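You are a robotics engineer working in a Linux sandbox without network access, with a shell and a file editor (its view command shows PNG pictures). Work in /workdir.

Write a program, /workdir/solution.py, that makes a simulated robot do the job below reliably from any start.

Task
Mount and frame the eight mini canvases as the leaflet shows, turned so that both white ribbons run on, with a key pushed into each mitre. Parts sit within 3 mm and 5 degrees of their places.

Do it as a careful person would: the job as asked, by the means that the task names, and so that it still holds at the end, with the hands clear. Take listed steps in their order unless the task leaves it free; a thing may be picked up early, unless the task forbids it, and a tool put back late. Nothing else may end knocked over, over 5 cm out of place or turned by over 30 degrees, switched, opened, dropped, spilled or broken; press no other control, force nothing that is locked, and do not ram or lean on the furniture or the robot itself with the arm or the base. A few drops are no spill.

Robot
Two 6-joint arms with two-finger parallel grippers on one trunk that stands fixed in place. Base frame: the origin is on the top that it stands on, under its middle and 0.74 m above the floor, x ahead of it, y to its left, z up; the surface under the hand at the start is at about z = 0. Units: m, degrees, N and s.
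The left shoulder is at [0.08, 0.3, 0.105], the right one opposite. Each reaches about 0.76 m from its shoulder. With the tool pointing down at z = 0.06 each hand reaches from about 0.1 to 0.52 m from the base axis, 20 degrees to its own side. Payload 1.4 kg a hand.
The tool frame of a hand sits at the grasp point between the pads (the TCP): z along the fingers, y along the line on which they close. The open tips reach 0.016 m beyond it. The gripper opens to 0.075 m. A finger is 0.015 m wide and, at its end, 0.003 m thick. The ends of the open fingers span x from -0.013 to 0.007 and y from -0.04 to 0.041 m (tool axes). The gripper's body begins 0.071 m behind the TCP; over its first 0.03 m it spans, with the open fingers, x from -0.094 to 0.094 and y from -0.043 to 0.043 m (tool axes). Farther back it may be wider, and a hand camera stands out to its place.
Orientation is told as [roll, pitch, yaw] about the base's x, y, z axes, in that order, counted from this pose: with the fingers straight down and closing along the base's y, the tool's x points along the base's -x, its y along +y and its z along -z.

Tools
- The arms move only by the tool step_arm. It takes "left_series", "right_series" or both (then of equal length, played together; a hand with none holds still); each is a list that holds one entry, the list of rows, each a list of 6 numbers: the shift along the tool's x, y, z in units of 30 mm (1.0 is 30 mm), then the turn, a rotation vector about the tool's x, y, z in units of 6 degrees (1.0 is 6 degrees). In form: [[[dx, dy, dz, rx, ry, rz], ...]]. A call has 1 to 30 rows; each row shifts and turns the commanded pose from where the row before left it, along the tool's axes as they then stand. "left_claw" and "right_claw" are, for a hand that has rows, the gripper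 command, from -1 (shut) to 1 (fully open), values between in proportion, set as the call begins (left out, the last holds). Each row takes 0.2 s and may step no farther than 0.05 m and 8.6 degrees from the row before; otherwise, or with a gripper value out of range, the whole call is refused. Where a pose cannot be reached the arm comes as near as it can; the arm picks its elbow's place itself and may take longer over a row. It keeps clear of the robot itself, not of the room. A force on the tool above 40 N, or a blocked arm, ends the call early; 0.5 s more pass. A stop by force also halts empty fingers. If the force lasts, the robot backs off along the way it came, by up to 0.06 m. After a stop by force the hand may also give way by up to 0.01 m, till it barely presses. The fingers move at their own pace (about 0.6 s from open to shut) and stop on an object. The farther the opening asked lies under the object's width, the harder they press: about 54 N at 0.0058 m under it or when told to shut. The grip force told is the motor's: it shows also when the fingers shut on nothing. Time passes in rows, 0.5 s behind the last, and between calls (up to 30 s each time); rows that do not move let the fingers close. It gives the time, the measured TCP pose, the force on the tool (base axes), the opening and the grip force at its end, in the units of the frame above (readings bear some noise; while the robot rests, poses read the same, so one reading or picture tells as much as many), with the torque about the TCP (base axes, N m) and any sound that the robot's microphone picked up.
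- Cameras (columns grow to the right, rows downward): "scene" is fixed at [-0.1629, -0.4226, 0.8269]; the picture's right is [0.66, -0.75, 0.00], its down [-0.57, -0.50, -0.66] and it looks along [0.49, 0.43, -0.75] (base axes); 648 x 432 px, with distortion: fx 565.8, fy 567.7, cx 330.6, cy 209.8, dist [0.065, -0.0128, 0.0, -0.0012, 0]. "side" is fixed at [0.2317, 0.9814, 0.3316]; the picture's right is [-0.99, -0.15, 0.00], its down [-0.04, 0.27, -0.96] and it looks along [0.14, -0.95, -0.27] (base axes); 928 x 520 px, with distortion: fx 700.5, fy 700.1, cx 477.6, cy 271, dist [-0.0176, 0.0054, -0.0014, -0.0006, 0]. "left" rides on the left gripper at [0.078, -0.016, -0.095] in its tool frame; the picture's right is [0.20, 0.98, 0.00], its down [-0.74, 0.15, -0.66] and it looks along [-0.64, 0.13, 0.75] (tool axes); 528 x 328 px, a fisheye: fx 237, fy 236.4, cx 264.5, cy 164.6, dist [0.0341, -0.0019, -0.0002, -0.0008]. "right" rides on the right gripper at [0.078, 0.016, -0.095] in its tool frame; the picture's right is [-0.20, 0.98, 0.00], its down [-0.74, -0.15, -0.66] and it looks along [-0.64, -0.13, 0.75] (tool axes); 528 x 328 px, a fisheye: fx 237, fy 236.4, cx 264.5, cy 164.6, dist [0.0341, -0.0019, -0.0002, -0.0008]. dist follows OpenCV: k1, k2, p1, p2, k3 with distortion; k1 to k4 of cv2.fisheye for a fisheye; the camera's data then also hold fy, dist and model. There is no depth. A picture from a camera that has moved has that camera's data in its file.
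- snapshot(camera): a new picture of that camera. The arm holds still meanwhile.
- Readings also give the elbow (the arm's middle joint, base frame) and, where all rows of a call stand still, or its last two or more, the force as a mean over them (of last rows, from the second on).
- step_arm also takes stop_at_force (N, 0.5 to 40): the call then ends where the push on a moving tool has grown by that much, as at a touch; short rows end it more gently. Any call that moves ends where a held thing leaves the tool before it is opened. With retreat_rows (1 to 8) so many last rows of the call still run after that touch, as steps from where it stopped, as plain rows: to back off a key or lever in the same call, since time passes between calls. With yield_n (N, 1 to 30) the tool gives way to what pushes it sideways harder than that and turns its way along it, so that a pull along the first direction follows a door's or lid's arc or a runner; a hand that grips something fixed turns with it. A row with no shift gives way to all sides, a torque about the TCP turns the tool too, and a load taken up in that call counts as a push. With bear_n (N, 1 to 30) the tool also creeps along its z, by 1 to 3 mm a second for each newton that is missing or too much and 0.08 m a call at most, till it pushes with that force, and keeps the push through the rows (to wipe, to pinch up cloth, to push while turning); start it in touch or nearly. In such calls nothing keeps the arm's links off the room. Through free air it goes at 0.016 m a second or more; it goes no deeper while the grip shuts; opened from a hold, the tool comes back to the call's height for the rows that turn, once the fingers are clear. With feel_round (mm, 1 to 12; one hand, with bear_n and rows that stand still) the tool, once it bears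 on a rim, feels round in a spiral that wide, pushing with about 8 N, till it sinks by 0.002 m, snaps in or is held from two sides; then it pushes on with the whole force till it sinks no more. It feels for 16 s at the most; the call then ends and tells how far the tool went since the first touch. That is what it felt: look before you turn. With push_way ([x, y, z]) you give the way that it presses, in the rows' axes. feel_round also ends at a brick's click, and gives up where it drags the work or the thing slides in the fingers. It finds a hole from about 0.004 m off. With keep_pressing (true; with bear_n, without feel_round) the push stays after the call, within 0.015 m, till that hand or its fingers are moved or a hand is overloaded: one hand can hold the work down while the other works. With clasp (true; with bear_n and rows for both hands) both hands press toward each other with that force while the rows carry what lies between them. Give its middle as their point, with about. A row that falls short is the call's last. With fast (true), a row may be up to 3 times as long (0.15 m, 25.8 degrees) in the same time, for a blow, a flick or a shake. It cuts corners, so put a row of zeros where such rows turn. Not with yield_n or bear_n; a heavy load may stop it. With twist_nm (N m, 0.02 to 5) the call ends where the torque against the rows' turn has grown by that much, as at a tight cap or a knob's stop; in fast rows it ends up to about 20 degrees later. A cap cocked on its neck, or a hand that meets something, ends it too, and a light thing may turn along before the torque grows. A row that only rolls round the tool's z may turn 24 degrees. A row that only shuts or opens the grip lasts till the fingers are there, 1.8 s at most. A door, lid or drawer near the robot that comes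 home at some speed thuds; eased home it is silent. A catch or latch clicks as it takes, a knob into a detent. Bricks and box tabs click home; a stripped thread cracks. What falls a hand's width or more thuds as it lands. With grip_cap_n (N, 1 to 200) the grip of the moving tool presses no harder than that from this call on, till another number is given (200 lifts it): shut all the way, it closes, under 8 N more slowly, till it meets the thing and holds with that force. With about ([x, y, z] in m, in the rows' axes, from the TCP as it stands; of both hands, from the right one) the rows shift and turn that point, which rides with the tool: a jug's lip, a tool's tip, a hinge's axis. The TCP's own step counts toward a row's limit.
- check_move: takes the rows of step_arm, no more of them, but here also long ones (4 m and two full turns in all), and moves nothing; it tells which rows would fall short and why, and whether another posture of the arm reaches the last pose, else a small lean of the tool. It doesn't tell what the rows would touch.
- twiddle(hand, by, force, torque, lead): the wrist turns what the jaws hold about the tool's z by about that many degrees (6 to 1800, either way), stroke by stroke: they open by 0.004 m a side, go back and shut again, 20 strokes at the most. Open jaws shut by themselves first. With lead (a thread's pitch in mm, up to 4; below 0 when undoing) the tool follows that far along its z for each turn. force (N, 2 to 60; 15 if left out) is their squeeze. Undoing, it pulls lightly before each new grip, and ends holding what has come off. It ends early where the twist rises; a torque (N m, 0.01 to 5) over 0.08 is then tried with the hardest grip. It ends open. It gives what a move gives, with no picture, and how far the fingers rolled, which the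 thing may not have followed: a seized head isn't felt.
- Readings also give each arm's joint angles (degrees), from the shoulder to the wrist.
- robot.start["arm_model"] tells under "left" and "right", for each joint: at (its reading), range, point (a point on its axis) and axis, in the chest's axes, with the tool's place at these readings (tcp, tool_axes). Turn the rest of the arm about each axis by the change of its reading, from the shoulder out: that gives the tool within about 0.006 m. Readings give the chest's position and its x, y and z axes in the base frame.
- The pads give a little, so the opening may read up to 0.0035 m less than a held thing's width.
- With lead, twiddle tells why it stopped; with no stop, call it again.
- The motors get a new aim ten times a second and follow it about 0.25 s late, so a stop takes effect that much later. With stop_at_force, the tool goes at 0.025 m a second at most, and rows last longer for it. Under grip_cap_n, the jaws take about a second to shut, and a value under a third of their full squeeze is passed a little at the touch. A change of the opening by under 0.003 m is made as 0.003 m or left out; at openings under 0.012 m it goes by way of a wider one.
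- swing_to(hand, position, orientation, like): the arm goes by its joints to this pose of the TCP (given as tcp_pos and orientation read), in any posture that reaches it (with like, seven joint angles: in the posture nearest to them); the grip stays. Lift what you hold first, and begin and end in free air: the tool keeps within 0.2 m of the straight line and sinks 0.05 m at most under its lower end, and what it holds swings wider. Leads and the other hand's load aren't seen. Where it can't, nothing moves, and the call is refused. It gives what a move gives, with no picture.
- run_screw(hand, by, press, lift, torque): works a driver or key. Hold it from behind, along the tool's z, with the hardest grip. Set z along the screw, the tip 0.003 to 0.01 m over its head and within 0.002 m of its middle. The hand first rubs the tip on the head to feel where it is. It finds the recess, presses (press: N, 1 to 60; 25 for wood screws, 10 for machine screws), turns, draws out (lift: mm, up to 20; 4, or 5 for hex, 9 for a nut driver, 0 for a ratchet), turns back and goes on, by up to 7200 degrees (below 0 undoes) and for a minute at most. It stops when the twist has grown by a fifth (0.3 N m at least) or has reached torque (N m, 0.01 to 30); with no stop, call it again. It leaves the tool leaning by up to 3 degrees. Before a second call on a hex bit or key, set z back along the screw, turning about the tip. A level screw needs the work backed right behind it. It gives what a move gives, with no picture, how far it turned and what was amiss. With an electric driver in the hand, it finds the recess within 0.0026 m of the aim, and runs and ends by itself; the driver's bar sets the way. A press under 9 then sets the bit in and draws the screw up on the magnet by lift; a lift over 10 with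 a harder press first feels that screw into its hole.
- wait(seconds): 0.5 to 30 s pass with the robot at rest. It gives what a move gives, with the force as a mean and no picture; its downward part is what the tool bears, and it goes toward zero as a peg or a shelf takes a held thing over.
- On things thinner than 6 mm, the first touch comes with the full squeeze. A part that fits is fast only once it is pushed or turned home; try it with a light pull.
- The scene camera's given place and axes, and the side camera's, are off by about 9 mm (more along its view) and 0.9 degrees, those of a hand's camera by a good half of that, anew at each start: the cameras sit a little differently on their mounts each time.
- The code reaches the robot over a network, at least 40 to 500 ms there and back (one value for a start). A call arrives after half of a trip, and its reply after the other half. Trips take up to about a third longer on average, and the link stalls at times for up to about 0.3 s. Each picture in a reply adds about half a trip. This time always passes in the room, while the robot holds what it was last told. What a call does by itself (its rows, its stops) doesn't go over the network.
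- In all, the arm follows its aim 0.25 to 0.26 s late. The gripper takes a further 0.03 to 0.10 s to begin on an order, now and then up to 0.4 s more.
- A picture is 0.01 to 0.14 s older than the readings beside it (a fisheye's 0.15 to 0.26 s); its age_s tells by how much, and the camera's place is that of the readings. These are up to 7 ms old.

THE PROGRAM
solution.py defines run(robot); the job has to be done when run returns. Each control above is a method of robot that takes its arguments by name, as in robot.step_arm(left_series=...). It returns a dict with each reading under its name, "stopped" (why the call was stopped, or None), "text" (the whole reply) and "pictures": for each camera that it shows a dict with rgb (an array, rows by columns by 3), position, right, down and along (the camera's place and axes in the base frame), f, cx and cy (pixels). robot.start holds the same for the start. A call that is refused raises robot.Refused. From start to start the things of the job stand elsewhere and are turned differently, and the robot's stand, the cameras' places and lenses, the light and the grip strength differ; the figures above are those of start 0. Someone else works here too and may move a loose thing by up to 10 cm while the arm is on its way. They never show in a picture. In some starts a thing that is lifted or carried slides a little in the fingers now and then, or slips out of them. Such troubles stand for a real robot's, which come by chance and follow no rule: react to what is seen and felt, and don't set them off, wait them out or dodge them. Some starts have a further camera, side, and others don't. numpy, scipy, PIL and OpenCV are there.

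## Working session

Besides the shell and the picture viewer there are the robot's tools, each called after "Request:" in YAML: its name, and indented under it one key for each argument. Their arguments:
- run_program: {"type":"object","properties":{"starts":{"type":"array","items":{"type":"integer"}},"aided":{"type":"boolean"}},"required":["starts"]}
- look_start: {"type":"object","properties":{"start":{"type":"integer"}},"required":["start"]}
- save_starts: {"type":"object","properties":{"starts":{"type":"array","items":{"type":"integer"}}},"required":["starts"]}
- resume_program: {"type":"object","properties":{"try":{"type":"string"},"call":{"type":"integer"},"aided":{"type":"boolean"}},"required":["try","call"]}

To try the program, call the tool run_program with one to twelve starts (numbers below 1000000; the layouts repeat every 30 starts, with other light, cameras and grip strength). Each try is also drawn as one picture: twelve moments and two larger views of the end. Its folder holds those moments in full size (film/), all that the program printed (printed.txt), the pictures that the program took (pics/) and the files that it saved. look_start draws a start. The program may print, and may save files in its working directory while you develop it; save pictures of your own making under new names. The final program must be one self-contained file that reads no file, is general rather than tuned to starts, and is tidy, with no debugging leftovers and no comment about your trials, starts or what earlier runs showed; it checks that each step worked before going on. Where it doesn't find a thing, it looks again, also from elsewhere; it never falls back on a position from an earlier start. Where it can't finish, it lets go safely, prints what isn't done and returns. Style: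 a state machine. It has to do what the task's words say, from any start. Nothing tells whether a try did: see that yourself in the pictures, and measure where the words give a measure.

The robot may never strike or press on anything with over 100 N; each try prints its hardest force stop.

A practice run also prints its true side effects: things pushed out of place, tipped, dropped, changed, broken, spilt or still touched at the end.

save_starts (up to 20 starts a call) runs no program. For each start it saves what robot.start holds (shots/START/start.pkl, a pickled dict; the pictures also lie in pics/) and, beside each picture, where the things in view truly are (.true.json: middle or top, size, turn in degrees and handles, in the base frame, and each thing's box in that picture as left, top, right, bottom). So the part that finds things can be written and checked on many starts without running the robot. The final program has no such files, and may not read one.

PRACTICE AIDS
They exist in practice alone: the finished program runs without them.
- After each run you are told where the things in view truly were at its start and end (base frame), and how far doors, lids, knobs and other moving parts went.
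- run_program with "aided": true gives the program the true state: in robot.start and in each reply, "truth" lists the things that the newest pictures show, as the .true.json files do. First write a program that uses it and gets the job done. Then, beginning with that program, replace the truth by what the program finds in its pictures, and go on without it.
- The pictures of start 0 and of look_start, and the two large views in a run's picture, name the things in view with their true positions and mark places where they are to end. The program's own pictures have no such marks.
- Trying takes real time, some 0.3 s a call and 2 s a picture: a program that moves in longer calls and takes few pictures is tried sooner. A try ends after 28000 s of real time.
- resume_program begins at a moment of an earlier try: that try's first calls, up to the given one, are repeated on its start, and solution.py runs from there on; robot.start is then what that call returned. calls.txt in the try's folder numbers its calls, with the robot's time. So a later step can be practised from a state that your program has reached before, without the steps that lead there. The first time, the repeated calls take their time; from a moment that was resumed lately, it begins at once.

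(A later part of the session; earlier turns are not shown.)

```bash
cd /workdir && cat src/l_job.py src/i_hands.py
```

```text
# --------------------------------------------------------------------------------------
# The job, as a state machine: each state is a method that returns the next one
# --------------------------------------------------------------------------------------

# The height over its seat at which a part may first touch, how closely it is aimed,
# and how far the shoulder then dips it.
ENTRY = {"canvas": (0.0083, 0.0006, 0.0045), "short bar": (0.017, 0.0005, 0.0045),
         "long bar": (0.020, 0.0005, 0.008), "key": (0.010, 0.0003, 0.0045)}
AIM_OFFSETS = np.array([(0, 0), (0, 0), (0.7, 0), (-0.35, 0.6), (-0.35, -0.6)]) * MM
AIM_HEIGHT = 0.0045
SEAT_PLAY = spread((0.25, 0.25, 0.05), (0.02, 0.02, 0.08))  # how far a push may shift the board and what is on it
EASY = 1.5  # the cost of a carry beyond which a detour is weighed
MOST_SETBACKS, MOST_STATES = 10, 2000


class Job:
    """`part` is the part being dealt with, `carry` the plan for it and `stage` the kind of part whose turn it is."""

    def __init__(self, robot):
        self.scene = Scene(robot)
        self.survey = self.part = self.carry = None
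        self.stage, self.looks_left, self.misses = "canvas", 14, 0
        self.dropped = set()

    def run(self):
        state = self.wake
        for _ in range(MOST_STATES):
            try:
                state = state()
            except Interrupted:
                state = self.recover
            if state is None:
                break
        self.finish()

    @property
    def arm(self):
        return self.carry.arm

    # Getting to know the room

    def wake(self):
        scene = self.scene
        for arm in scene.arms:
            mounted = scene.find_mount(arm, Picture(scene.robot.start["pictures"][arm.name]))
            arm.resume()
            park(scene, arm)
            if not mounted:
                arm.set_fingers(FULL_OPENING)
                scene.find_mount(arm, scene.snapshot(arm))
        self.survey = Survey(scene)
        return self.find_board

    def find_board(self):
        scene, survey = self.scene, self.survey
        for looks in range(24):
            if looks % 8 == 0:
                survey.want(np.array([0.33, 0]), 0.25)
            arm = survey.move_on(scene.arms)
            view = View(scene, arm, scene.snapshot(arm))
            T, score = view.guess_board()
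            if score > 0.55:
                scene.board.assume(T, lying(15, 4))
                if scene.observe(arm, view.picture, [scene.board], least=0.55):
                    return self.calibrate
                scene.board.pose = None
            survey.note(view)
            if score > 0.45:
                survey.want(T[:3, 3], 0.1)
        return None

    def calibrate(self):
        """Each hand looks at the board, which ties the arms' true poses to it."""
        for arm in sorted(self.scene.arms, key=lambda arm: -abs(arm.q - PARKED).max()):
            self.survey.wanted[:] = 0
            self.survey.want(self.scene.board.pose[:3, 3], 0.1)
            self.take_in(self.survey.move_on([arm]))
        self.survey.want(self.scene.board.pose[:3, 3], 0.35)
        return self.search

    def search(self):
        if not self.looks_left or all(part.pose is not None for part in self.scene.parts):
            return self.choose
        self.looks_left -= 1
        self.take_in(self.survey.move_on(self.scene.arms))
        return self.search

    def take_in(self, arm, doubted=()):
        """Takes a picture, forgets the parts that are not where they were, and finds unknown ones.

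        Gives the parts that the picture confirms. Those that are `doubted` are checked more closely.
        """
        scene, picture = self.scene, self.scene.snapshot(arm)
        for part, leeway in doubted:
            scene.recheck(arm, picture, part, leeway)
        seen = set(scene.observe(arm, picture, scene.nearby(arm, 0.3)))
        view = View(scene, arm, picture)
        seen -= {part for part, _ in doubted if part in seen and not Finder(view, part).agrees()}
        for part in scene.nearby(arm, 0.3)[1:]:
            if part not in seen and Finder(view, part).is_gone():
                self.lose(part)
        for part in reversed(scene.parts):
            if part.pose is None and any(Finder(view, part).find(fallen) for fallen in {False, part in self.dropped}):
                seen.add(part)
        self.survey.note(view)
        self.survey.note_leaflet(view)
        return seen

    def lose(self, part, fallen=False):
        """Forgets where a part is, and calls for a search round its last place."""
        self.survey.want(self.scene.board.pose[:3, 3], 0.35, 0.02)
        self.survey.want(part.place()[:3, 3], 0.08)
        if fallen or part.seat is not None:
            self.dropped.add(part)
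        if part.holder:
            part.holder.load = None
        part.pose = part.holder = part.seat = None
        self.looks_left = 8

    # Deciding what to do next

    def free_seats(self, part):
        taken = [other.seat[:3, 3] for other in self.scene.parts if other.seat is not None]
        return [seat for seat in seats(part.kind, part.colour) if not any(np.allclose(seat[:3, 3], p) for p in taken)]

    def plan(self, part, detour=False):
        """The easiest carry for a part: to a seat or, where that is hard or a detour is asked for, to a free spot."""
        planner = Planner(self.scene, part, self.free_seats(part))
        direct = planner.direct()
        if direct.cost < EASY + part.detours and not detour:
            return direct
        staged = planner.by_way_of(*self.survey.free_spots(part))
        return staged if detour or staged.cost + part.detours < direct.cost else direct

    def choose(self):
        """Canvases, then bars, then keys; within a stage, the part that is easiest to bring."""
        todo = [part for part in self.scene.parts if part.seat is None]
        if not todo or todo[0].kind != self.stage:
            return self.inspect
        todo = [part for part in todo if part.kind == self.stage and part.setbacks < MOST_SETBACKS]
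        if not todo:
            return None
        known = [part for part in todo if part.pose is not None]
        known.sort(key=lambda part: Planner(self.scene, part, self.free_seats(part)).direct().cost + part.setbacks)
        for self.part in known:
            self.carry = self.plan(self.part)
            if np.isfinite(self.carry.cost):
                return self.approach
        for part in todo:
            part.setbacks += 3
            if part.pose is None and part.setbacks > 3:
                self.dropped.add(part)
            elif part.pose is not None:
                self.lose(part, fallen=part.pose[2, 3] > 0.002)
        self.survey.want(self.scene.board.pose[:3, 3], 0.45, 0.3)
        self.looks_left = 12
        return self.search

    # Taking a part

    def grip_pose(self):
        return self.part.pose @ self.carry.grip

    def clearance(self, opening):
        """How much room the hand has on its way down to the part."""
        q = self.arm.joints(pick_poses(self.grip_pose()))
        return -1 if np.isnan(q).any() else Room(self.scene, self.arm, [self.part]).gaps(q, opening).min()

    def approach(self):
        """Goes over the part and makes sure that it is still there."""
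        scene, arm, part, planned = self.scene, self.arm, self.part, self.part.pose
        park(scene, scene.other(arm))
        opening = grip_width(part, self.carry.grip) + PICK_GAP
        if self.clearance(opening) < 0.004:
            opening += NARROW_GAP - PICK_GAP
        travel(scene, arm, arm.joints(pick_poses(self.grip_pose())[0]), opening)
        scene.belief.loosen(part, FALLEN / 9 if planned[2, 3] > 0.002 else lying(1, 1))
        if part not in self.take_in(arm, [(part, lying(6, 0.8 / part.size[0] ** 0.7))]):
            part.setbacks += 1
            if part.pose is not None:
                self.lose(part)
            return self.search
        change = to_vector(inv(planned) @ part.pose)
        if max(np.linalg.norm(change[:3]) / 0.012, np.linalg.norm(change[3:]) / (8 * DEG)) > 1 \
                or self.clearance(opening) < TIGHT_GAP / 2:
            part.setbacks += 1
            return self.choose
        return self.descend

    def descend(self):
        """Brings the open fingers round the part, in two steps where there is little room."""
        scene, arm, part = self.scene, self.arm, self.part
        if self.clearance(grip_width(part, self.carry.grip) + PICK_GAP) < 0.006:
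            arm.glide(self.grip_pose() @ shift(z=-0.02), 0.4)
            look(scene, arm)
        _, near, there = pick_poses(self.grip_pose())
        arm.follow(np.vstack([arm.line(near), arm.line(there, near)]), 0.4)
        for _ in range(3):
            scene.belief.loosen(part, lying(0.5, 0.5))
            if part not in self.take_in(arm, [(part, lying(3, 0.4 / part.size[0] ** 0.7))]):
                break
            error = to_vector(inv(self.grip_pose()) @ arm.tool())
            if (abs(error[:3]) < (0.002 if part.kind == "key" else 0.003, 0.003, 0.0015)).all():
                return self.grip
            arm.glide(self.grip_pose() @ shift(*-0.3 * error[:3]), 0.25, free=False)
        part.setbacks += 1
        self.rise(arm)
        return self.search

    def grip(self):
        arm, part = self.arm, self.part
        opening = arm.opening
        most = grip_width(part, self.carry.grip)
        least = most if is_square(part, self.carry.grip) else 0.55 * min(most, 2 * part.size[1])
        arm.set_fingers(0)
        if not least - 0.0025 < arm.opening + PAD_GIVE < most + 0.0025:
            arm.set_fingers(opening)
            self.rise(arm)
            self.scene.belief.loosen(part, lying(4, 4))
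            part.setbacks += 1
            return self.choose
        attach(arm, part)
        self.misses = 0
        return self.lift

    def rise(self, arm, height=0.05):
        """Goes straight up or, where the arm is too short for that, back along the fingers."""
        try:
            arm.glide(shift(z=height) @ arm.tool(), 0.4, free=False)
        except NoWay:
            arm.glide(arm.tool() @ shift(z=-height), 0.4, free=False)

    def lift(self):
        if self.carry.seat is not None and miss(self.part, self.seat_error()) < 0.002:
            return self.press
        self.rise(self.arm)
        look(self.scene, self.arm)
        return self.bring

    # Bringing it to its place

    def bring(self):
        """Carries the part over its goal, planned anew for the way it sits in the fingers."""
        scene, part = self.scene, self.part
        arm, carry = part.holder, self.plan(part, detour=self.misses >= len(AIM_OFFSETS))
        if not np.isfinite(carry.cost):
            part.setbacks += 1
            self.put_down(arm)
            return self.search
        self.carry, held = carry, part.pose
        travel(scene, arm, arm.joints(place_poses(carry.goal @ inv(held))[0]))
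        look(scene, arm)
        if np.linalg.norm(to_vector(inv(held) @ part.pose) / np.repeat((0.003, 4 * DEG), 3)) > 1:
            return self.bring
        return self.set_down if carry.seat is None else self.aim

    def set_down(self):
        """Leaves the part on a free spot, to be taken again with a better grip or by the other hand."""
        arm, part, goal = self.arm, self.part, self.carry.goal
        near, there = (shift(z=z) @ goal @ inv(part.pose) for z in (0.012, -0.0015))
        arm.follow(np.vstack([arm.line(near), arm.line(there, near)]), 0.3, free=False)
        T = part.place()
        self.let_go(arm)
        part.assume(flat(*T[:2, 3], np.arctan2(T[1, 0], T[0, 0])), lying(4, 2))
        part.detours += 1
        part.setbacks += part.detours > 2
        self.rise(arm)
        self.take_in(arm)
        return self.choose

    def let_go(self, arm):
        part, opening = arm.load, arm.load_width + RELEASE_GAP
        detach(arm, spread(0.5, 0.5))
        arm.set_fingers(opening)
        return part

    def put_down(self, arm):
        """Lowers a part that can go nowhere till it rests on what is under it."""
        part = arm.load
        points = np.vstack(skin(part.shape, 150)[:2])
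        T = resting(part.place()[None].copy(), points, Room(self.scene, arm).low)[0]
        with contextlib.suppress(Interrupted):
            arm.glide(T @ inv(part.pose), 0.3, free=False)
        if arm.load:
            self.let_go(arm)
            self.lose(part, fallen=True)
        self.rise(arm)

    # Putting it on

    def seat_pose(self, part, seat):
        """Where a seat is. A key's goes with the two bars that form its slot."""
        T = self.scene.board.pose @ seat
        bars = [bar for bar in self.scene.parts if part.kind == "key" and bar.material == "bar"
                and bar.seat is not None and box_distance(T[None, :3, 3], [bar.box()])[0] < 0.01]
        shifts = [to_vector(inv(T) @ bar.pose @ inv(bar.seat) @ seat) for bar in bars]
        return T @ from_vector(np.mean(shifts, 0)) if bars else T

    def seat_error(self):
        return to_vector(inv(self.seat_pose(self.part, self.carry.seat)) @ self.part.place())

    def aim(self):
        """Holds the part just over its seat, corrects by sight till it would land right, and dips it."""
        arm, part = self.arm, self.part
        touch, tolerance, depth = ENTRY[part.kind]

        def target():
            return self.seat_pose(part, self.carry.seat) @ shift(*AIM_OFFSETS[self.misses], touch)

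        arm.follow(np.vstack([arm.line(target() @ shift(z=0.016) @ inv(part.pose)), above(arm, target(), AIM_HEIGHT)]), 0.25)
        arm.resume()
        for nudges in range(10):
            look(self.scene, arm)
            error, rates, angle = landing(arm, target())
            height = (inv(target()) @ part.place())[2, 3]
            if miss(part, error) < tolerance * (1 + nudges / 10) or nudges == 9:
                break
            change = best_nudge(part, error, rates)
            change[1] = -0.3 * DEG * (height < 0.002)
            arm.nudge(change)
        dip(arm, angle * (height + depth) / height if height > 0.001 else DEG)
        look(self.scene, arm, YIELD)
        return self.press

    def press(self):
        """Pushes the part home, gently till it has entered. One that does not give is lifted and aimed anew."""
        scene, arm, part = self.scene, self.arm, self.part
        touch, _, depth = ENTRY[part.kind]
        entered = touch - depth + 0.0027
        for pushes in range(4):
            height = self.seat_error()[2]
            if height > entered and pushes:
                break
            goal = height - 0.009 if height > entered else -0.003 * (pushes + 1)
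            arm.glide(self.seat_pose(part, self.carry.seat) @ shift(z=goal) @ inv(part.pose), 0.15, free=False)
            for body in scene.known():
                if body is scene.board or body.seat is not None:
                    scene.belief.loosen(body, SEAT_PLAY / 4)
            look(scene, arm, YIELD)
            if goal < 0 and self.seat_error()[2] < 0.0012 + 0.0004 * pushes:
                return self.release
        self.misses += 1
        self.rise(arm, touch + 0.008 - self.seat_error()[2])
        if self.misses < len(AIM_OFFSETS):
            return self.aim
        part.setbacks += 2
        self.rise(arm, 0.025)
        return self.bring

    def release(self):
        arm, part = self.arm, self.part
        self.let_go(arm)
        part.seat = self.carry.seat
        self.dropped.discard(part)
        self.rise(arm, PLACE_HOVER)
        self.check_seats(arm, [part])
        return self.search if part.pose is None else self.choose

    # Checking

    def check_seats(self, arm, parts):
        """Looks at parts that have been put on; those that are off their seats have to be done again."""
        seen = self.take_in(arm, [(part, spread(2, 0.25 / part.size[0] ** 0.7)) for part in parts])
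        for part in seen.intersection(parts):
            if part.seat is not None:
                error = to_vector(inv(self.seat_pose(part, part.seat)) @ part.pose)
                if np.linalg.norm(error[:3]) > 0.0025 or np.linalg.norm(error[3:]) > 4 * DEG:
                    part.seat = None
                    part.setbacks += 2
        return seen

    def inspect(self):
        """After each stage, all that has been put on is looked over."""
        scene = self.scene
        unseen = {part for part in scene.parts if part.seat is not None}
        for _ in range(4):
            if unseen:
                self.survey.wanted[:] = 0
                for part in unseen:
                    self.survey.want(part.pose[:3, 3], 0.03)
                unseen -= self.check_seats(self.survey.move_on(scene.arms), unseen)
                unseen = {part for part in unseen if part.seat is not None}
        todo = [part for part in scene.parts if part.seat is None]
        if not todo:
            return None
        self.stage = todo[0].kind
        return self.choose

    # When a move has been cut short

    def recover(self):
        """Finds out whether the part is still held, gets the hand clear, and goes on from there."""
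        scene = self.scene
        if self.survey is None or scene.board.pose is None:
            self.looks_left -= 1
            return None if self.looks_left < 0 else self.find_board if self.survey else self.wake
        if self.part:
            self.part.setbacks += 1
        for arm in scene.arms:
            if arm.has_dropped():
                self.lose(arm.load, fallen=True)
            if arm.tool()[2, 3] < 0.07:
                with contextlib.suppress(Interrupted):
                    self.rise(arm, 0.04)
            if arm.load and arm.load.setbacks < MOST_SETBACKS:
                return self.bring
            if arm.load:
                self.put_down(arm)
        return self.search

    def finish(self):
        for arm in self.scene.arms:
            with contextlib.suppress(Interrupted):
                if arm.load:
                    self.put_down(arm)
                park(self.scene, arm)
        left = [part.name for part in self.scene.parts if part.seat is None]
        print("Not done: " + ", ".join(left) if left else "All canvases, bars and keys are in place.")


def run(robot):
    Job(robot).run()
# --------------------------------------------------------------------------------------
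# Taking, carrying and letting go
# --------------------------------------------------------------------------------------

PAD_GIVE = 0.0006  # by how much the opening reads under the width of what is held
# How a part may sit, slide, yield to a push and creep between the pads (tool axes).
FRESH_GRIP = spread((0.7, 0.3, 0.5), (0.5, 0.8, 0.4))
SLIDE = spread((3, 0.1, 3), (0.3, 6, 0.3))
YIELD = spread((0.3, 0.1, 0.3), (0.2, 0.5, 0.2))
CREEP = spread(0.05, 0.05)


def travel(scene, arm, goal, opening=None):
    """Takes the arm through the air to the joint angles `goal`."""
    load = load_balls(arm.load, arm.load.pose) if arm.load else None
    path = None if np.isnan(goal).any() else Room(scene, arm).way(
        arm.q, goal, max(arm.finger_gap(), opening or 0), load)
    if path is None:
        raise NoWay
    arm.follow(path, 1.0, opening)


def park(scene, arm):
    if abs(arm.q - PARKED).max() > 8 * DEG:
        travel(scene, arm, PARKED)


def look(scene, arm, play=CREEP):
    """Takes a picture, corrects the belief with the things that it shows, and returns them."""
    picture = scene.snapshot(arm)
    if arm.load:
        scene.belief.loosen(arm.load, in_hand(arm.load.pose, play))
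        scene.recheck(arm, picture, arm.load, in_hand(arm.load.pose, SLIDE))
    return scene.observe(arm, picture, scene.nearby(arm))


def attach(arm, part):
    """The pads centre the part and, unless the grip is skew, lay its faces against theirs."""
    held = inv(arm.tool()) @ part.place()
    square = is_square(part, inv(held))
    if square:
        axis, pinch = held[:3, abs(held[1, :3]).argmax()], apply(inv(held), PINCH)
        held[:3, :3] = Rotation.from_rotvec(np.cross(axis, (0, np.sign(axis[1]), 0))).as_matrix() @ held[:3, :3]
        held[:3, 3] = PINCH - held[:3, :3] @ pinch
    held[1, 3] -= apply(held, (0, 0, part.size[2] / 2))[1]
    part.assume(held, in_hand(held, FRESH_GRIP) + (0 if square else lying(1.5, 10)))
    part.holder, arm.load, arm.load_width = arm, part, arm.opening + PAD_GIVE


def in_hand(held, covariance):
    """A covariance, told about the pads in the tool's axes, in the axes of the held part."""
    lever = carry_over(inv(held) @ pose(PINCH))
    return lever @ covariance @ lever.T


def detach(arm, covariance):
    part, arm.load = arm.load, None
    part.assume(part.place(), covariance, arm)


# --------------------------------------------------------------------------------------
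# Aiming. The last millimetres are gone by the shoulder alone, while friction locks the
# other joints, so where the part will land is known before it touches
# --------------------------------------------------------------------------------------

LEVER = {"canvas": 0.025, "long bar": 0.09, "short bar": 0.035, "key": 0.012}  # of what has to fit
SMALLEST_NUDGE = np.array([0.10, np.inf, 0.3, 0.09, 0.04, 0.04]) * DEG


def landing(arm, target):
    """Where the held part comes down if only the shoulder moves.

    Gives its error in the axes of `target`, how each joint changes that, and the shoulder's turn.
    """
    T = arm.load.place()
    rates = block_diag(target[:3, :3].T, target[:3, :3].T) @ jacobian(arm.q + arm.state[:6], arm.side, T[:3, 3])
    error, arc = to_vector(inv(target) @ T), rates[:, 1] / rates[2, 1]
    return error - arc * error[2], rates - np.outer(arc, rates[2]), -error[2] / rates[2, 1]


def miss(part, error):
    return np.linalg.norm(error[:2]) + 0.7 * LEVER[part.kind] * abs(error[5])


def best_nudge(part, error, rates):
    """The change of the joints that best takes an error away, without steps too small to be made."""
    weights = np.array([1, 1, 0, 0.012, 0.012, LEVER[part.kind]])
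    A, b, options = rates * weights[:, None], -error * weights, []
    for used in itertools.product((False, True), (False,), *[(False, True)] * 4):
        used, change = np.array(used), np.zeros(6)
        if used.any():
            change[used] = np.linalg.solve(A[:, used].T @ A[:, used] + 1e-5 * np.eye(used.sum()), A[:, used].T @ b)
            scatter = ((SMALLEST_NUDGE[used] + 0.2 * abs(change[used])) * np.linalg.norm(A[:, used], axis=0)) ** 2
            options.append((((A @ change - b) ** 2).sum() + 0.5 * scatter.sum(), change))
    return min(options, key=lambda option: option[0])[1]


def above(arm, target, height):
    """The joints from which the shoulder alone brings the held part down by `height` to the target."""
    q = arm.joints(target @ inv(arm.load.pose))
    return q - np.eye(6)[1] * height / -jacobian(q, arm.side, target[:3, 3])[2, 1]


def dip(arm, turn_by):
    """Lowers the tool with the shoulder alone."""
    q, band = arm.q, arm.friction(arm.q)[1] * arm.trailing[0, 1]
    arm.send([q + np.eye(6)[1] * angle for angle in (0, band, band + turn_by / 2, band + turn_by, band + turn_by)])
```

```bash
cd /workdir && cat src/d_shapes.py src/g_scene.py src/f_belief.py; cat dev/x5.py dev/harness.py
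```

```text
# --------------------------------------------------------------------------------------
# The kit and the hand as solid models. A part's origin is the middle of its underside
# --------------------------------------------------------------------------------------

BOARD_HALF, BOARD_TOP = (0.095, 0.160), 0.014
JIG_HALF, JIG_TOP, CLEAT_TOP, CLEAT_WIDTH = (0.1063, 0.1712), 0.0053, 0.0126, 0.0098
PLINTH_HALF, PLINTH_TOP, BLOCK_HALF, BLOCK_TOP = 0.021, 0.0223, 0.0161, 0.0293
DOWEL_RADIUS, DOWEL_TOP = 0.004, 0.031
BLOCKS = list(itertools.product((0.0325, -0.0325), (0.0975, 0.0325, -0.0325, -0.0975)))
DOWELS = [(a * x, b * y) for x, y in ((0.0825, 0.090), (0.035, 0.1475)) for a in (1, -1) for b in (1, -1)]
FRAME_HALF = (0.0825, 0.1475)  # to the bars' middle lines
BAR_MITRE = {"long bar": 0.147, "short bar": 0.082}  # from a bar's middle to that of a mitre
BAR_HALF_WIDTH, BAR_HEIGHT, MITRE_GAP, HOLE_RADIUS = 0.01292, 0.01985, 0.00013, 0.00456
BAR_HALF_LENGTH = {"long bar": 0.160, "short bar": 0.095}
BAR_HOLE = {"long bar": 0.090, "short bar": 0.035}
SLOT_INSET = 0.00405  # from the middle of a mitre toward the frame's inside
SLOT_HALF, SLOT_WAIST, SLOT_FLOOR = (0.0122, 0.0070), 0.0037, 0.010
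CANVAS_HALF, CANVAS_HEIGHT, CANVAS_SEAT = 0.0248, 0.0154, 0.022
KEY_HALF, KEY_WAIST, KEY_HEIGHT = (0.01187, 0.0064), 0.0035, 0.0178

# The leaflet leans back behind the board (board's axes). Where it stands along that plane has to be seen.
LEAFLET_PLANE, LEAFLET_HALF, LEAFLET_LENGTH = shift(0.227) @ turn(1, 30 * DEG), 0.21, 0.306
LEAFLET_PLACES = np.arange(-0.15, 0.1, 0.004)

# The leaflet's picture, seen from the robot: the far row, then the near one, from left to right.
# With each colour, how far its ribbon runs off the canvas's x axis at one edge, the middle and the other edge (mm).
RIBBONS = {"purple": (-17, -6, 8), "blue": (15, 15, 11), "teal": (2, -12, -16), "green": (-15, -7, 7),
           "pink": (-15, -10, 3), "red": (13, 14, 13), "orange": (4, -10, -15), "yellow": (-14, -4, 10)}
COLOURS = list(RIBBONS)

# Cross-sections of a finger: height, front edge, back edge, inner face, outer face (tool axes).
FINGER = np.array([(16, 7, -4.4, 0.2, 2.76), (6.2, 6.9, -13.5, 0.06, 4.57), (-11, 7, -28.8, 0.94, 7.56),
                   (-43, 7, -58, 2.96, 20.9), (-64, 7, -62, 3.5, 24)]) * MM
FINGER_TIP = 0.016
FULL_OPENING = 0.075


def seats(kind, colour=None):
    """The places, in the board's axes, that such a part may take."""
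    if kind == "canvas":
        return [flat(*BLOCKS[COLOURS.index(colour)], -90 * DEG, CANVAS_SEAT)]
    if kind == "long bar":
        return [flat(a * FRAME_HALF[0], 0, -a * 90 * DEG, BOARD_TOP) for a in (1, -1)]
    if kind == "short bar":
        return [flat(0, b * FRAME_HALF[1], (1 - b) * 90 * DEG, BOARD_TOP) for b in (1, -1)]
    x, y = np.add(FRAME_HALF, (BAR_MITRE["short bar"], BAR_MITRE["long bar"])) / 2 - SLOT_INSET * np.sqrt(0.5)
    return [flat(a * x, b * y, -a * b * 45 * DEG + flip, BOARD_TOP + SLOT_FLOOR)
            for a in (1, -1) for b in (1, -1) for flip in (0, np.pi)]


@functools.cache
def board_shape():
    shape = Shape()
    shape.prism(rectangle(*BOARD_HALF), JIG_TOP, BOARD_TOP, "board")
    shape.ring(rectangle(*BOARD_HALF), BOARD_TOP, 8 * MM)
    for x, y in BLOCKS:
        shape.prism(rectangle(PLINTH_HALF, PLINTH_HALF, x, y), BOARD_TOP, PLINTH_TOP, "board", 14 * MM)
        shape.prism(rectangle(BLOCK_HALF, BLOCK_HALF, x, y), PLINTH_TOP, BLOCK_TOP, "pale", 8 * MM)
    for x, y in DOWELS:
        shape.prism(circle(DOWEL_RADIUS, x, y), BOARD_TOP, DOWEL_TOP - MM, "dowel")
        shape.ring(circle(DOWEL_RADIUS, x, y), BOARD_TOP, 5 * MM)
        shape.uprights(circle(DOWEL_RADIUS, x, y), BOARD_TOP, DOWEL_TOP - MM, 5 * MM)
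    shape.prism(rectangle(*JIG_HALF), 0, JIG_TOP, "pale", 30 * MM)
    half = CLEAT_WIDTH / 2
    for a in (1, -1):
        for cleat in (rectangle(half, 0.120, a * (JIG_HALF[0] - half)),
                      rectangle(0.060, half, 0, a * (JIG_HALF[1] - half))):
            shape.prism(cleat, JIG_TOP, CLEAT_TOP, "pale")
            shape.ring(cleat, CLEAT_TOP, 25 * MM)
    return shape


@functools.cache
def bar_shape(kind):
    """A mitred bar along x, with its outer edge at +y, two holes and half a slot in each mitre."""
    shape, width = Shape(), BAR_HALF_WIDTH
    along, inward = unit(np.array([1.0, 1.0])), unit(np.array([-1.0, 1.0]))
    middle = np.array([BAR_MITRE[kind], 0])
    face, slot = middle + MITRE_GAP * inward, middle - SLOT_INSET * along
    neck, back = slot + MITRE_GAP * inward, slot + SLOT_HALF[0] * inward
    end = np.array([(face[0] - face[1] - width, -width), neck - SLOT_WAIST * along, back - SLOT_HALF[1] * along,
                    back + SLOT_HALF[1] * along, neck + SLOT_WAIST * along, (face[0] - face[1] + width, width)])
    plain = end[2, 0]
    shape.prism(rectangle(plain, width), 0, BAR_HEIGHT, "bar")
    for sign in (1, -1):
        for piece in ([(plain, -width), *end[:3]], [end[2], end[3], (end[3, 0], width), (plain, width)],
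                      [*end[3:], (end[3, 0], width)]):
            shape.prism(np.array(piece) * (sign, 1), 0, BAR_HEIGHT, "bar")
        shape.prism(end[1:5] * (sign, 1), 0, SLOT_FLOOR, "bar")
        corners = end * (sign, 1)
        for a, b in itertools.pairwise(corners):
            shape.edge((*a, BAR_HEIGHT), (*b, BAR_HEIGHT), 2 * MM)
        shape.edge((*corners[0], 0), (*corners[-1], 0), 4 * MM)
        shape.uprights(corners[[0, -1]], 0, BAR_HEIGHT, 4 * MM)
        hole = circle(HOLE_RADIUS, sign * BAR_HOLE[kind])
        shape.prism(hole, BAR_HEIGHT - 0.1 * MM, BAR_HEIGHT + 0.01 * MM, "hole")
        shape.ring(hole, BAR_HEIGHT, 5 * MM)
    for (x, y), z in itertools.product(end[[0, -1]], (0, BAR_HEIGHT)):
        shape.edge((-x, y, z), (x, y, z), 6 * MM)
    shape.landmarks = np.flatnonzero(np.hypot(abs(shape.points[:, 0]) - BAR_HOLE[kind], shape.points[:, 1]) < 0.006)
    return shape


@functools.cache
def canvas_shape(colour):
    shape = Shape()
    shape.prism(rectangle(CANVAS_HALF, CANVAS_HALF), 0, CANVAS_HEIGHT, colour, 4 * MM)
    return shape


@functools.cache
def key_shape():
    shape, (x, y) = Shape(), KEY_HALF
    outline = np.array([(x, y), (0, KEY_WAIST), (-x, y), (-x, -y), (0, -KEY_WAIST), (x, -y)])
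    shape.prism(outline[[0, 1, 4, 5]], 0, KEY_HEIGHT, "key")
    shape.prism(outline[1:5], 0, KEY_HEIGHT, "key")
    shape.ring(outline, 0, 2.5 * MM)
    shape.ring(outline, KEY_HEIGHT, 2.5 * MM)
    shape.uprights(outline, 0, KEY_HEIGHT, 3 * MM)
    return shape


@functools.cache
def hand_shape(opening):
    shape = Shape()
    for sign in (1, -1):
        levels = np.array([[(front, inner, z), (front, outer, z), (back, outer, z), (back, inner, z)]
                           for z, front, back, inner, outer in FINGER])
        levels = (levels + (0, opening / 2, 0)) * (1, sign, 1)
        for lower, upper in itertools.pairwise(levels):
            shape.solid(np.vstack([lower, upper]), "finger")
        for level, corner in itertools.product(range(3), (0, 1, 3)):
            shape.edge(levels[level, corner], levels[level + 1, corner], 3 * MM if level else 2 * MM)
        shape.edge(levels[0, 0], levels[0, 1], 0.7 * MM)
    shape.solid(list(itertools.product((-0.094, 0.009), (-0.065, 0.065), (-0.058, -0.075))), "finger")
    return shape


# --------------------------------------------------------------------------------------
# The scene: the board and the parts, followed with the hand cameras
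# --------------------------------------------------------------------------------------

ON_TABLE = spread((0, 0, 0.2), (0.08, 0.08, 0))
MODEL_ERROR = spread(0.07, 0.05)


def lying(shift_mm, turn_deg):
    """The covariance of a thing that lies on the table."""
    return ON_TABLE + spread((shift_mm, shift_mm, 0), (0, 0, turn_deg))


class Part(Body):
    """`seat` is its place in the board's axes, from the time that it has been put there."""

    def __init__(self, belief, kind, colour=None):
        if kind == "canvas":
            shape, self.size = canvas_shape(colour), (CANVAS_HALF, CANVAS_HALF, CANVAS_HEIGHT)
        elif kind == "key":
            shape, self.size = key_shape(), (*KEY_HALF, KEY_HEIGHT)
        else:
            shape, self.size = bar_shape(kind), (BAR_HALF_LENGTH[kind], BAR_HALF_WIDTH, BAR_HEIGHT)
        super().__init__(belief, shape)
        self.kind, self.colour, self.seat = kind, colour, None
        self.setbacks = self.detours = 0
        self.material = colour or kind.split()[-1]
        self.name = f"{colour} canvas" if colour else kind

    def box(self, T=None):
        x, y, height = self.size
        return (self.place() if T is None else T) @ shift(z=height / 2), (x, y, height / 2)


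class Scene:
    def __init__(self, robot):
        self.robot, self.belief = robot, Belief()
        self.arms = [Arm(robot, name, self.belief) for name in ("left", "right")]
        self.board = Body(self.belief, board_shape())
        self.leaflet_places = LEAFLET_PLACES
        self.parts = [Part(self.belief, "canvas", colour) for colour in COLOURS]
        self.parts += [Part(self.belief, kind) for kind in ["short bar"] * 2 + ["long bar"] * 2 + ["key"] * 4]

    def other(self, arm):
        return self.arms[arm is self.arms[0]]

    def known(self):
        return [body for body in [self.board] + self.parts if body.pose is not None]

    def snapshot(self, arm):
        picture = Picture(self.robot.snapshot(camera=arm.name)["pictures"][arm.name])
        picture.pose = arm.camera()
        return picture

    def find_mount(self, arm, picture):
        """Finds how the camera sits on the hand from the outline of the open fingers."""
        picture.pose = arm.nominal_mount
        lever = carry_over(arm.nominal_mount)
        fit = Fit(picture, [(hand_shape(FULL_OPENING), np.eye(4))], lever @ spread((3, 3, 6), 0.35) @ lever.T)
        if fit.shares[0] > 0.6:
            arm.mount = inv(fit.pose()) @ arm.nominal_mount
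        return fit.shares[0] > 0.6

    def hiding(self, arm, but=()):
        """What may hide things from this arm's camera."""
        hand = (hand_shape(round(arm.finger_gap(), 4)), arm.tool())
        return [hand] + [(body.shape, body.place()) for body in self.known() if body not in but]

    def match(self, arm, picture, bodies):
        picture.pose = arm.camera()
        rates = np.vstack([motion_rates(body, body.place()) - motion_rates(arm, body.place()) for body in bodies])
        covariance = rates @ self.belief.covariance @ rates.T + block_diag(*[MODEL_ERROR] * len(bodies))
        return rates, Fit(picture, [(body.shape, body.place()) for body in bodies], covariance,
                          self.hiding(arm, bodies))

    def observe(self, arm, picture, bodies, least=0.45):
        """Corrects the belief with those of the bodies that the picture shows, and returns them."""
        bodies, settled = list(bodies), False
        while bodies:
            rates, fit = self.match(arm, picture, bodies)
            shown = [body for body, share, count in zip(bodies, fit.shares, fit.counts) if share > least and count > 7]
            if not shown:
                break
            if len(shown) < len(fit.outlines):
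                bodies = shown
                continue
            settled = settled or abs(fit.motion.reshape(-1, 6) / np.repeat((2 * MM, DEG), 3)).max() < 1
            self.belief.update(rates, fit, firm=settled)
            if settled:
                return shown
            settled = True
        return []

    def recheck(self, arm, picture, part, leeway):
        """Tells whether the part has plainly moved, by no more than the leeway; the belief then goes with it."""
        _, tight = self.match(arm, picture, [part])
        loose = Fit(picture, tight.bodies, tight.covariance + leeway, tight.others)
        doubt = tight.covariance + np.linalg.solve(loose.covariance @ loose.information + np.eye(6), loose.covariance)
        surprise = loose.motion @ np.linalg.solve(doubt, loose.motion)
        moved = surprise > 30 and loose.counts[0] > 12 and loose.shares[0] > max(0.55, tight.shares[0] - 0.02)
        if moved:
            part.correct(loose.motion)
            self.belief.loosen(part, leeway / 4)
        return moved

    def nearby(self, arm, reach=0.24):
        """The known things near a hand's camera."""
        camera = arm.camera()[:3, 3]
        near = [part for part in self.parts if part.pose is not None
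                and box_distance(camera[None], [part.box()])[0] < reach]
        return [self.board] + near


def box_distance(points, boxes):
    """How far each point is from the nearest of the (pose, half sizes) boxes."""
    frames, halves = np.array([T for T, _ in boxes]), np.array([half for _, half in boxes])
    local = points @ frames[:, :3, :3] - frames[:, None, :3, 3] @ frames[:, :3, :3]
    beyond = abs(local) - halves[:, None]
    return (np.sqrt((np.maximum(beyond, 0) ** 2).sum(-1)) + np.minimum(beyond.max(-1), 0)).min(0)


# --------------------------------------------------------------------------------------
# What is known of the arms, the cameras and the things, in one Kalman filter
# --------------------------------------------------------------------------------------

class Belief:
    """The joint covariance of all members. A member has a `block` and can `correct` itself."""

    def __init__(self):
        self.covariance = np.zeros((0, 0))
        self.members = []

    def add(self, member, covariance):
        member.block = slice(len(self.covariance), len(self.covariance) + len(covariance))
        self.covariance = block_diag(self.covariance, covariance)
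        self.members.append(member)

    def fade(self, block, kept, covariance):
        """Keeps that share of what is known of a block; the rest goes back to a prior."""
        self.covariance[block] *= kept
        self.covariance[:, block] *= kept
        self.covariance[block, block] += (1 - kept ** 2) * covariance

    def loosen(self, member, covariance):
        self.covariance[member.block, member.block] += covariance

    def derive(self, member, rates):
        """The member's error becomes `rates` times the errors of all."""
        change = np.eye(len(self.covariance))
        change[member.block] = rates
        self.covariance = change @ self.covariance @ change.T

    def update(self, rates, fit, firm=True):
        """Takes in a fit of motions that are `rates` times the errors of all."""
        gain = np.linalg.solve(fit.covariance, rates @ self.covariance).T
        change = gain @ fit.motion
        for member in self.members:
            member.correct(change[member.block])
        if firm:
            left = np.linalg.solve(fit.covariance @ fit.information + np.eye(len(rates)), fit.covariance)
            self.covariance -= gain @ (fit.covariance - left) @ gain.T
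            self.covariance = (self.covariance + self.covariance.T) / 2


class Body:
    """A thing or a fixed camera. Its `pose` is in the base frame, or in the tool's while it is held."""

    def __init__(self, belief, shape=None):
        self.belief, self.shape = belief, shape
        self.pose = self.holder = None
        belief.add(self, np.zeros((6, 6)))

    def correct(self, change):
        if self.pose is not None:
            self.pose = self.pose @ from_vector(change)

    def place(self):
        return self.holder.tool() @ self.pose if self.holder else self.pose

    def assume(self, T, covariance, anchor=None):
        """Forgets what was known: the body is at T, give or take, relative to an arm or body, if one is given."""
        self.pose, self.holder = T, None
        self.belief.derive(self, motion_rates(anchor, T) if anchor else 0)
        self.belief.loosen(self, covariance)


def motion_rates(member, T):
    """How a frame T that rides on an arm's tool or on a body moves with the errors of all."""
    rates = np.zeros((6, len(member.belief.covariance)))
    if isinstance(member, Arm):
        rates[:, member.block] = carry_over(inv(T) @ member.tool()) @ member.sensitivity()
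        return rates
    rates[:, member.block] = carry_over(inv(T) @ member.place())
    return rates + motion_rates(member.holder, T) if member.holder else rates


import re
def _main(robot):
    s=TABLE[tuple(robot.start['pictures']['scene']['position'])][0]
    sc=Scene(robot)
    for a in sc.arms: a.resume(); park(sc,a); a.resume()
    a=sc.arms[s%2]; rng=np.random.default_rng(s); out=[]; G=grips('key',.005)[0]
    def rows(qs):
        T=[forward(a.q,a.side)]+list(forward(qs,a.side))
        return [(to_vector(inv(x)@y)/np.repeat([.03,6*DEG],3)).tolist() for x,y in zip(T,T[1:])]
    t0=_tm.time()
    while len(out)<700:
        if rng.random()<.7: r,h=rng.uniform(.04,.2),rng.uniform(-2.2,2.2); p=shoulder(a.side)[:2]+r*np.array([np.cos(h),np.sin(h)])
        else: p=rng.uniform((-.05,-.25),(.2,.25))
        q=backward(flat(*p,rng.uniform(-3.2,3.2),rng.choice([0,0,0,.03,.06]))@G[rng.integers(9)],a.side)
        if not ((q>JOINT_LOW+2*DEG)&(q<JOINT_HIGH-2*DEG)).all(): continue
        mid=np.r_[q[0],-15*DEG,90*DEG,70*DEG,q[4:]]
        qs=np.vstack([np.linspace(a.q,mid,5)[1:],mid+(1-np.linspace(1,0,27)[1:,None]**1.7)*(q-mid)])
        try: t=robot.robot.check_move(**{a.name+'_series':[rows(qs)]})['text']
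        except robot.Refused as e: t='REF '+str(e)
        out.append((a.side,qs,t))
        if len(out)%50==0: _pk.dump(out,open('cm.pkl','wb'))
        if _tm.time()-t0>600: break
    _pk.dump(out,open('cm.pkl','wb'))
import pickle as _pk, time as _tm, traceback as _tb
class _Rec:
    def __init__(s, robot):
        s.robot, s.start, s.Refused, s.n, s.t = robot, robot.start, robot.Refused, 0, 0
        s.f = open('rec.pkl', 'wb') if getattr(robot, 'replay', 0) is not True else None
        s.put(('start', {}, robot.start))
    def put(s, e):
        if s.f is None: return
        name, kw, r = e
        if isinstance(r, dict) and r.get('pictures'):
            r = dict(r, pictures={k: dict(p, rgb=cv2.imencode('.png', np.ascontiguousarray(p['rgb']))[1].tobytes()) for k, p in r['pictures'].items()})
        _pk.dump((name, kw, r), s.f); s.f.flush()
    def __getattr__(s, name):
        def call(**kw):
            s.n += 1
            try: r = getattr(s.robot, name)(**kw)
            except s.Refused as e:
                s.put((name, kw, str(e))); LOG('REFUSED', name, str(e)[:200]); raise
            s.put((name, kw, r)); s.t = r.get('time_s', s.t)
            for k in r:
                if 'leant' in k: LOG('ALARM', k)
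            return r
        return call
_R = None; _out = None
def LOG(*a):
    global _out
    line = '[%d %.0fs] ' % (_R.n, _R.t) + ' '.join(str(x) for x in a)
    if getattr(_R.robot, 'replay', 0) is True: print(line); return
    _out = _out or open('out.txt', 'w')
    _out.write(line + '\n'); _out.flush()
def MMD(v): return np.array2string(np.asarray(v) * np.repeat([1e3, 1 / DEG], 3), precision=2, suppress_small=True, floatmode='fixed', separator=' ')
def run(robot):
    global _R
    _R = _Rec(robot)
    try: _main(_R)
    except Exception:
        LOG(_tb.format_exc()); print(_tb.format_exc()[-300:])
```

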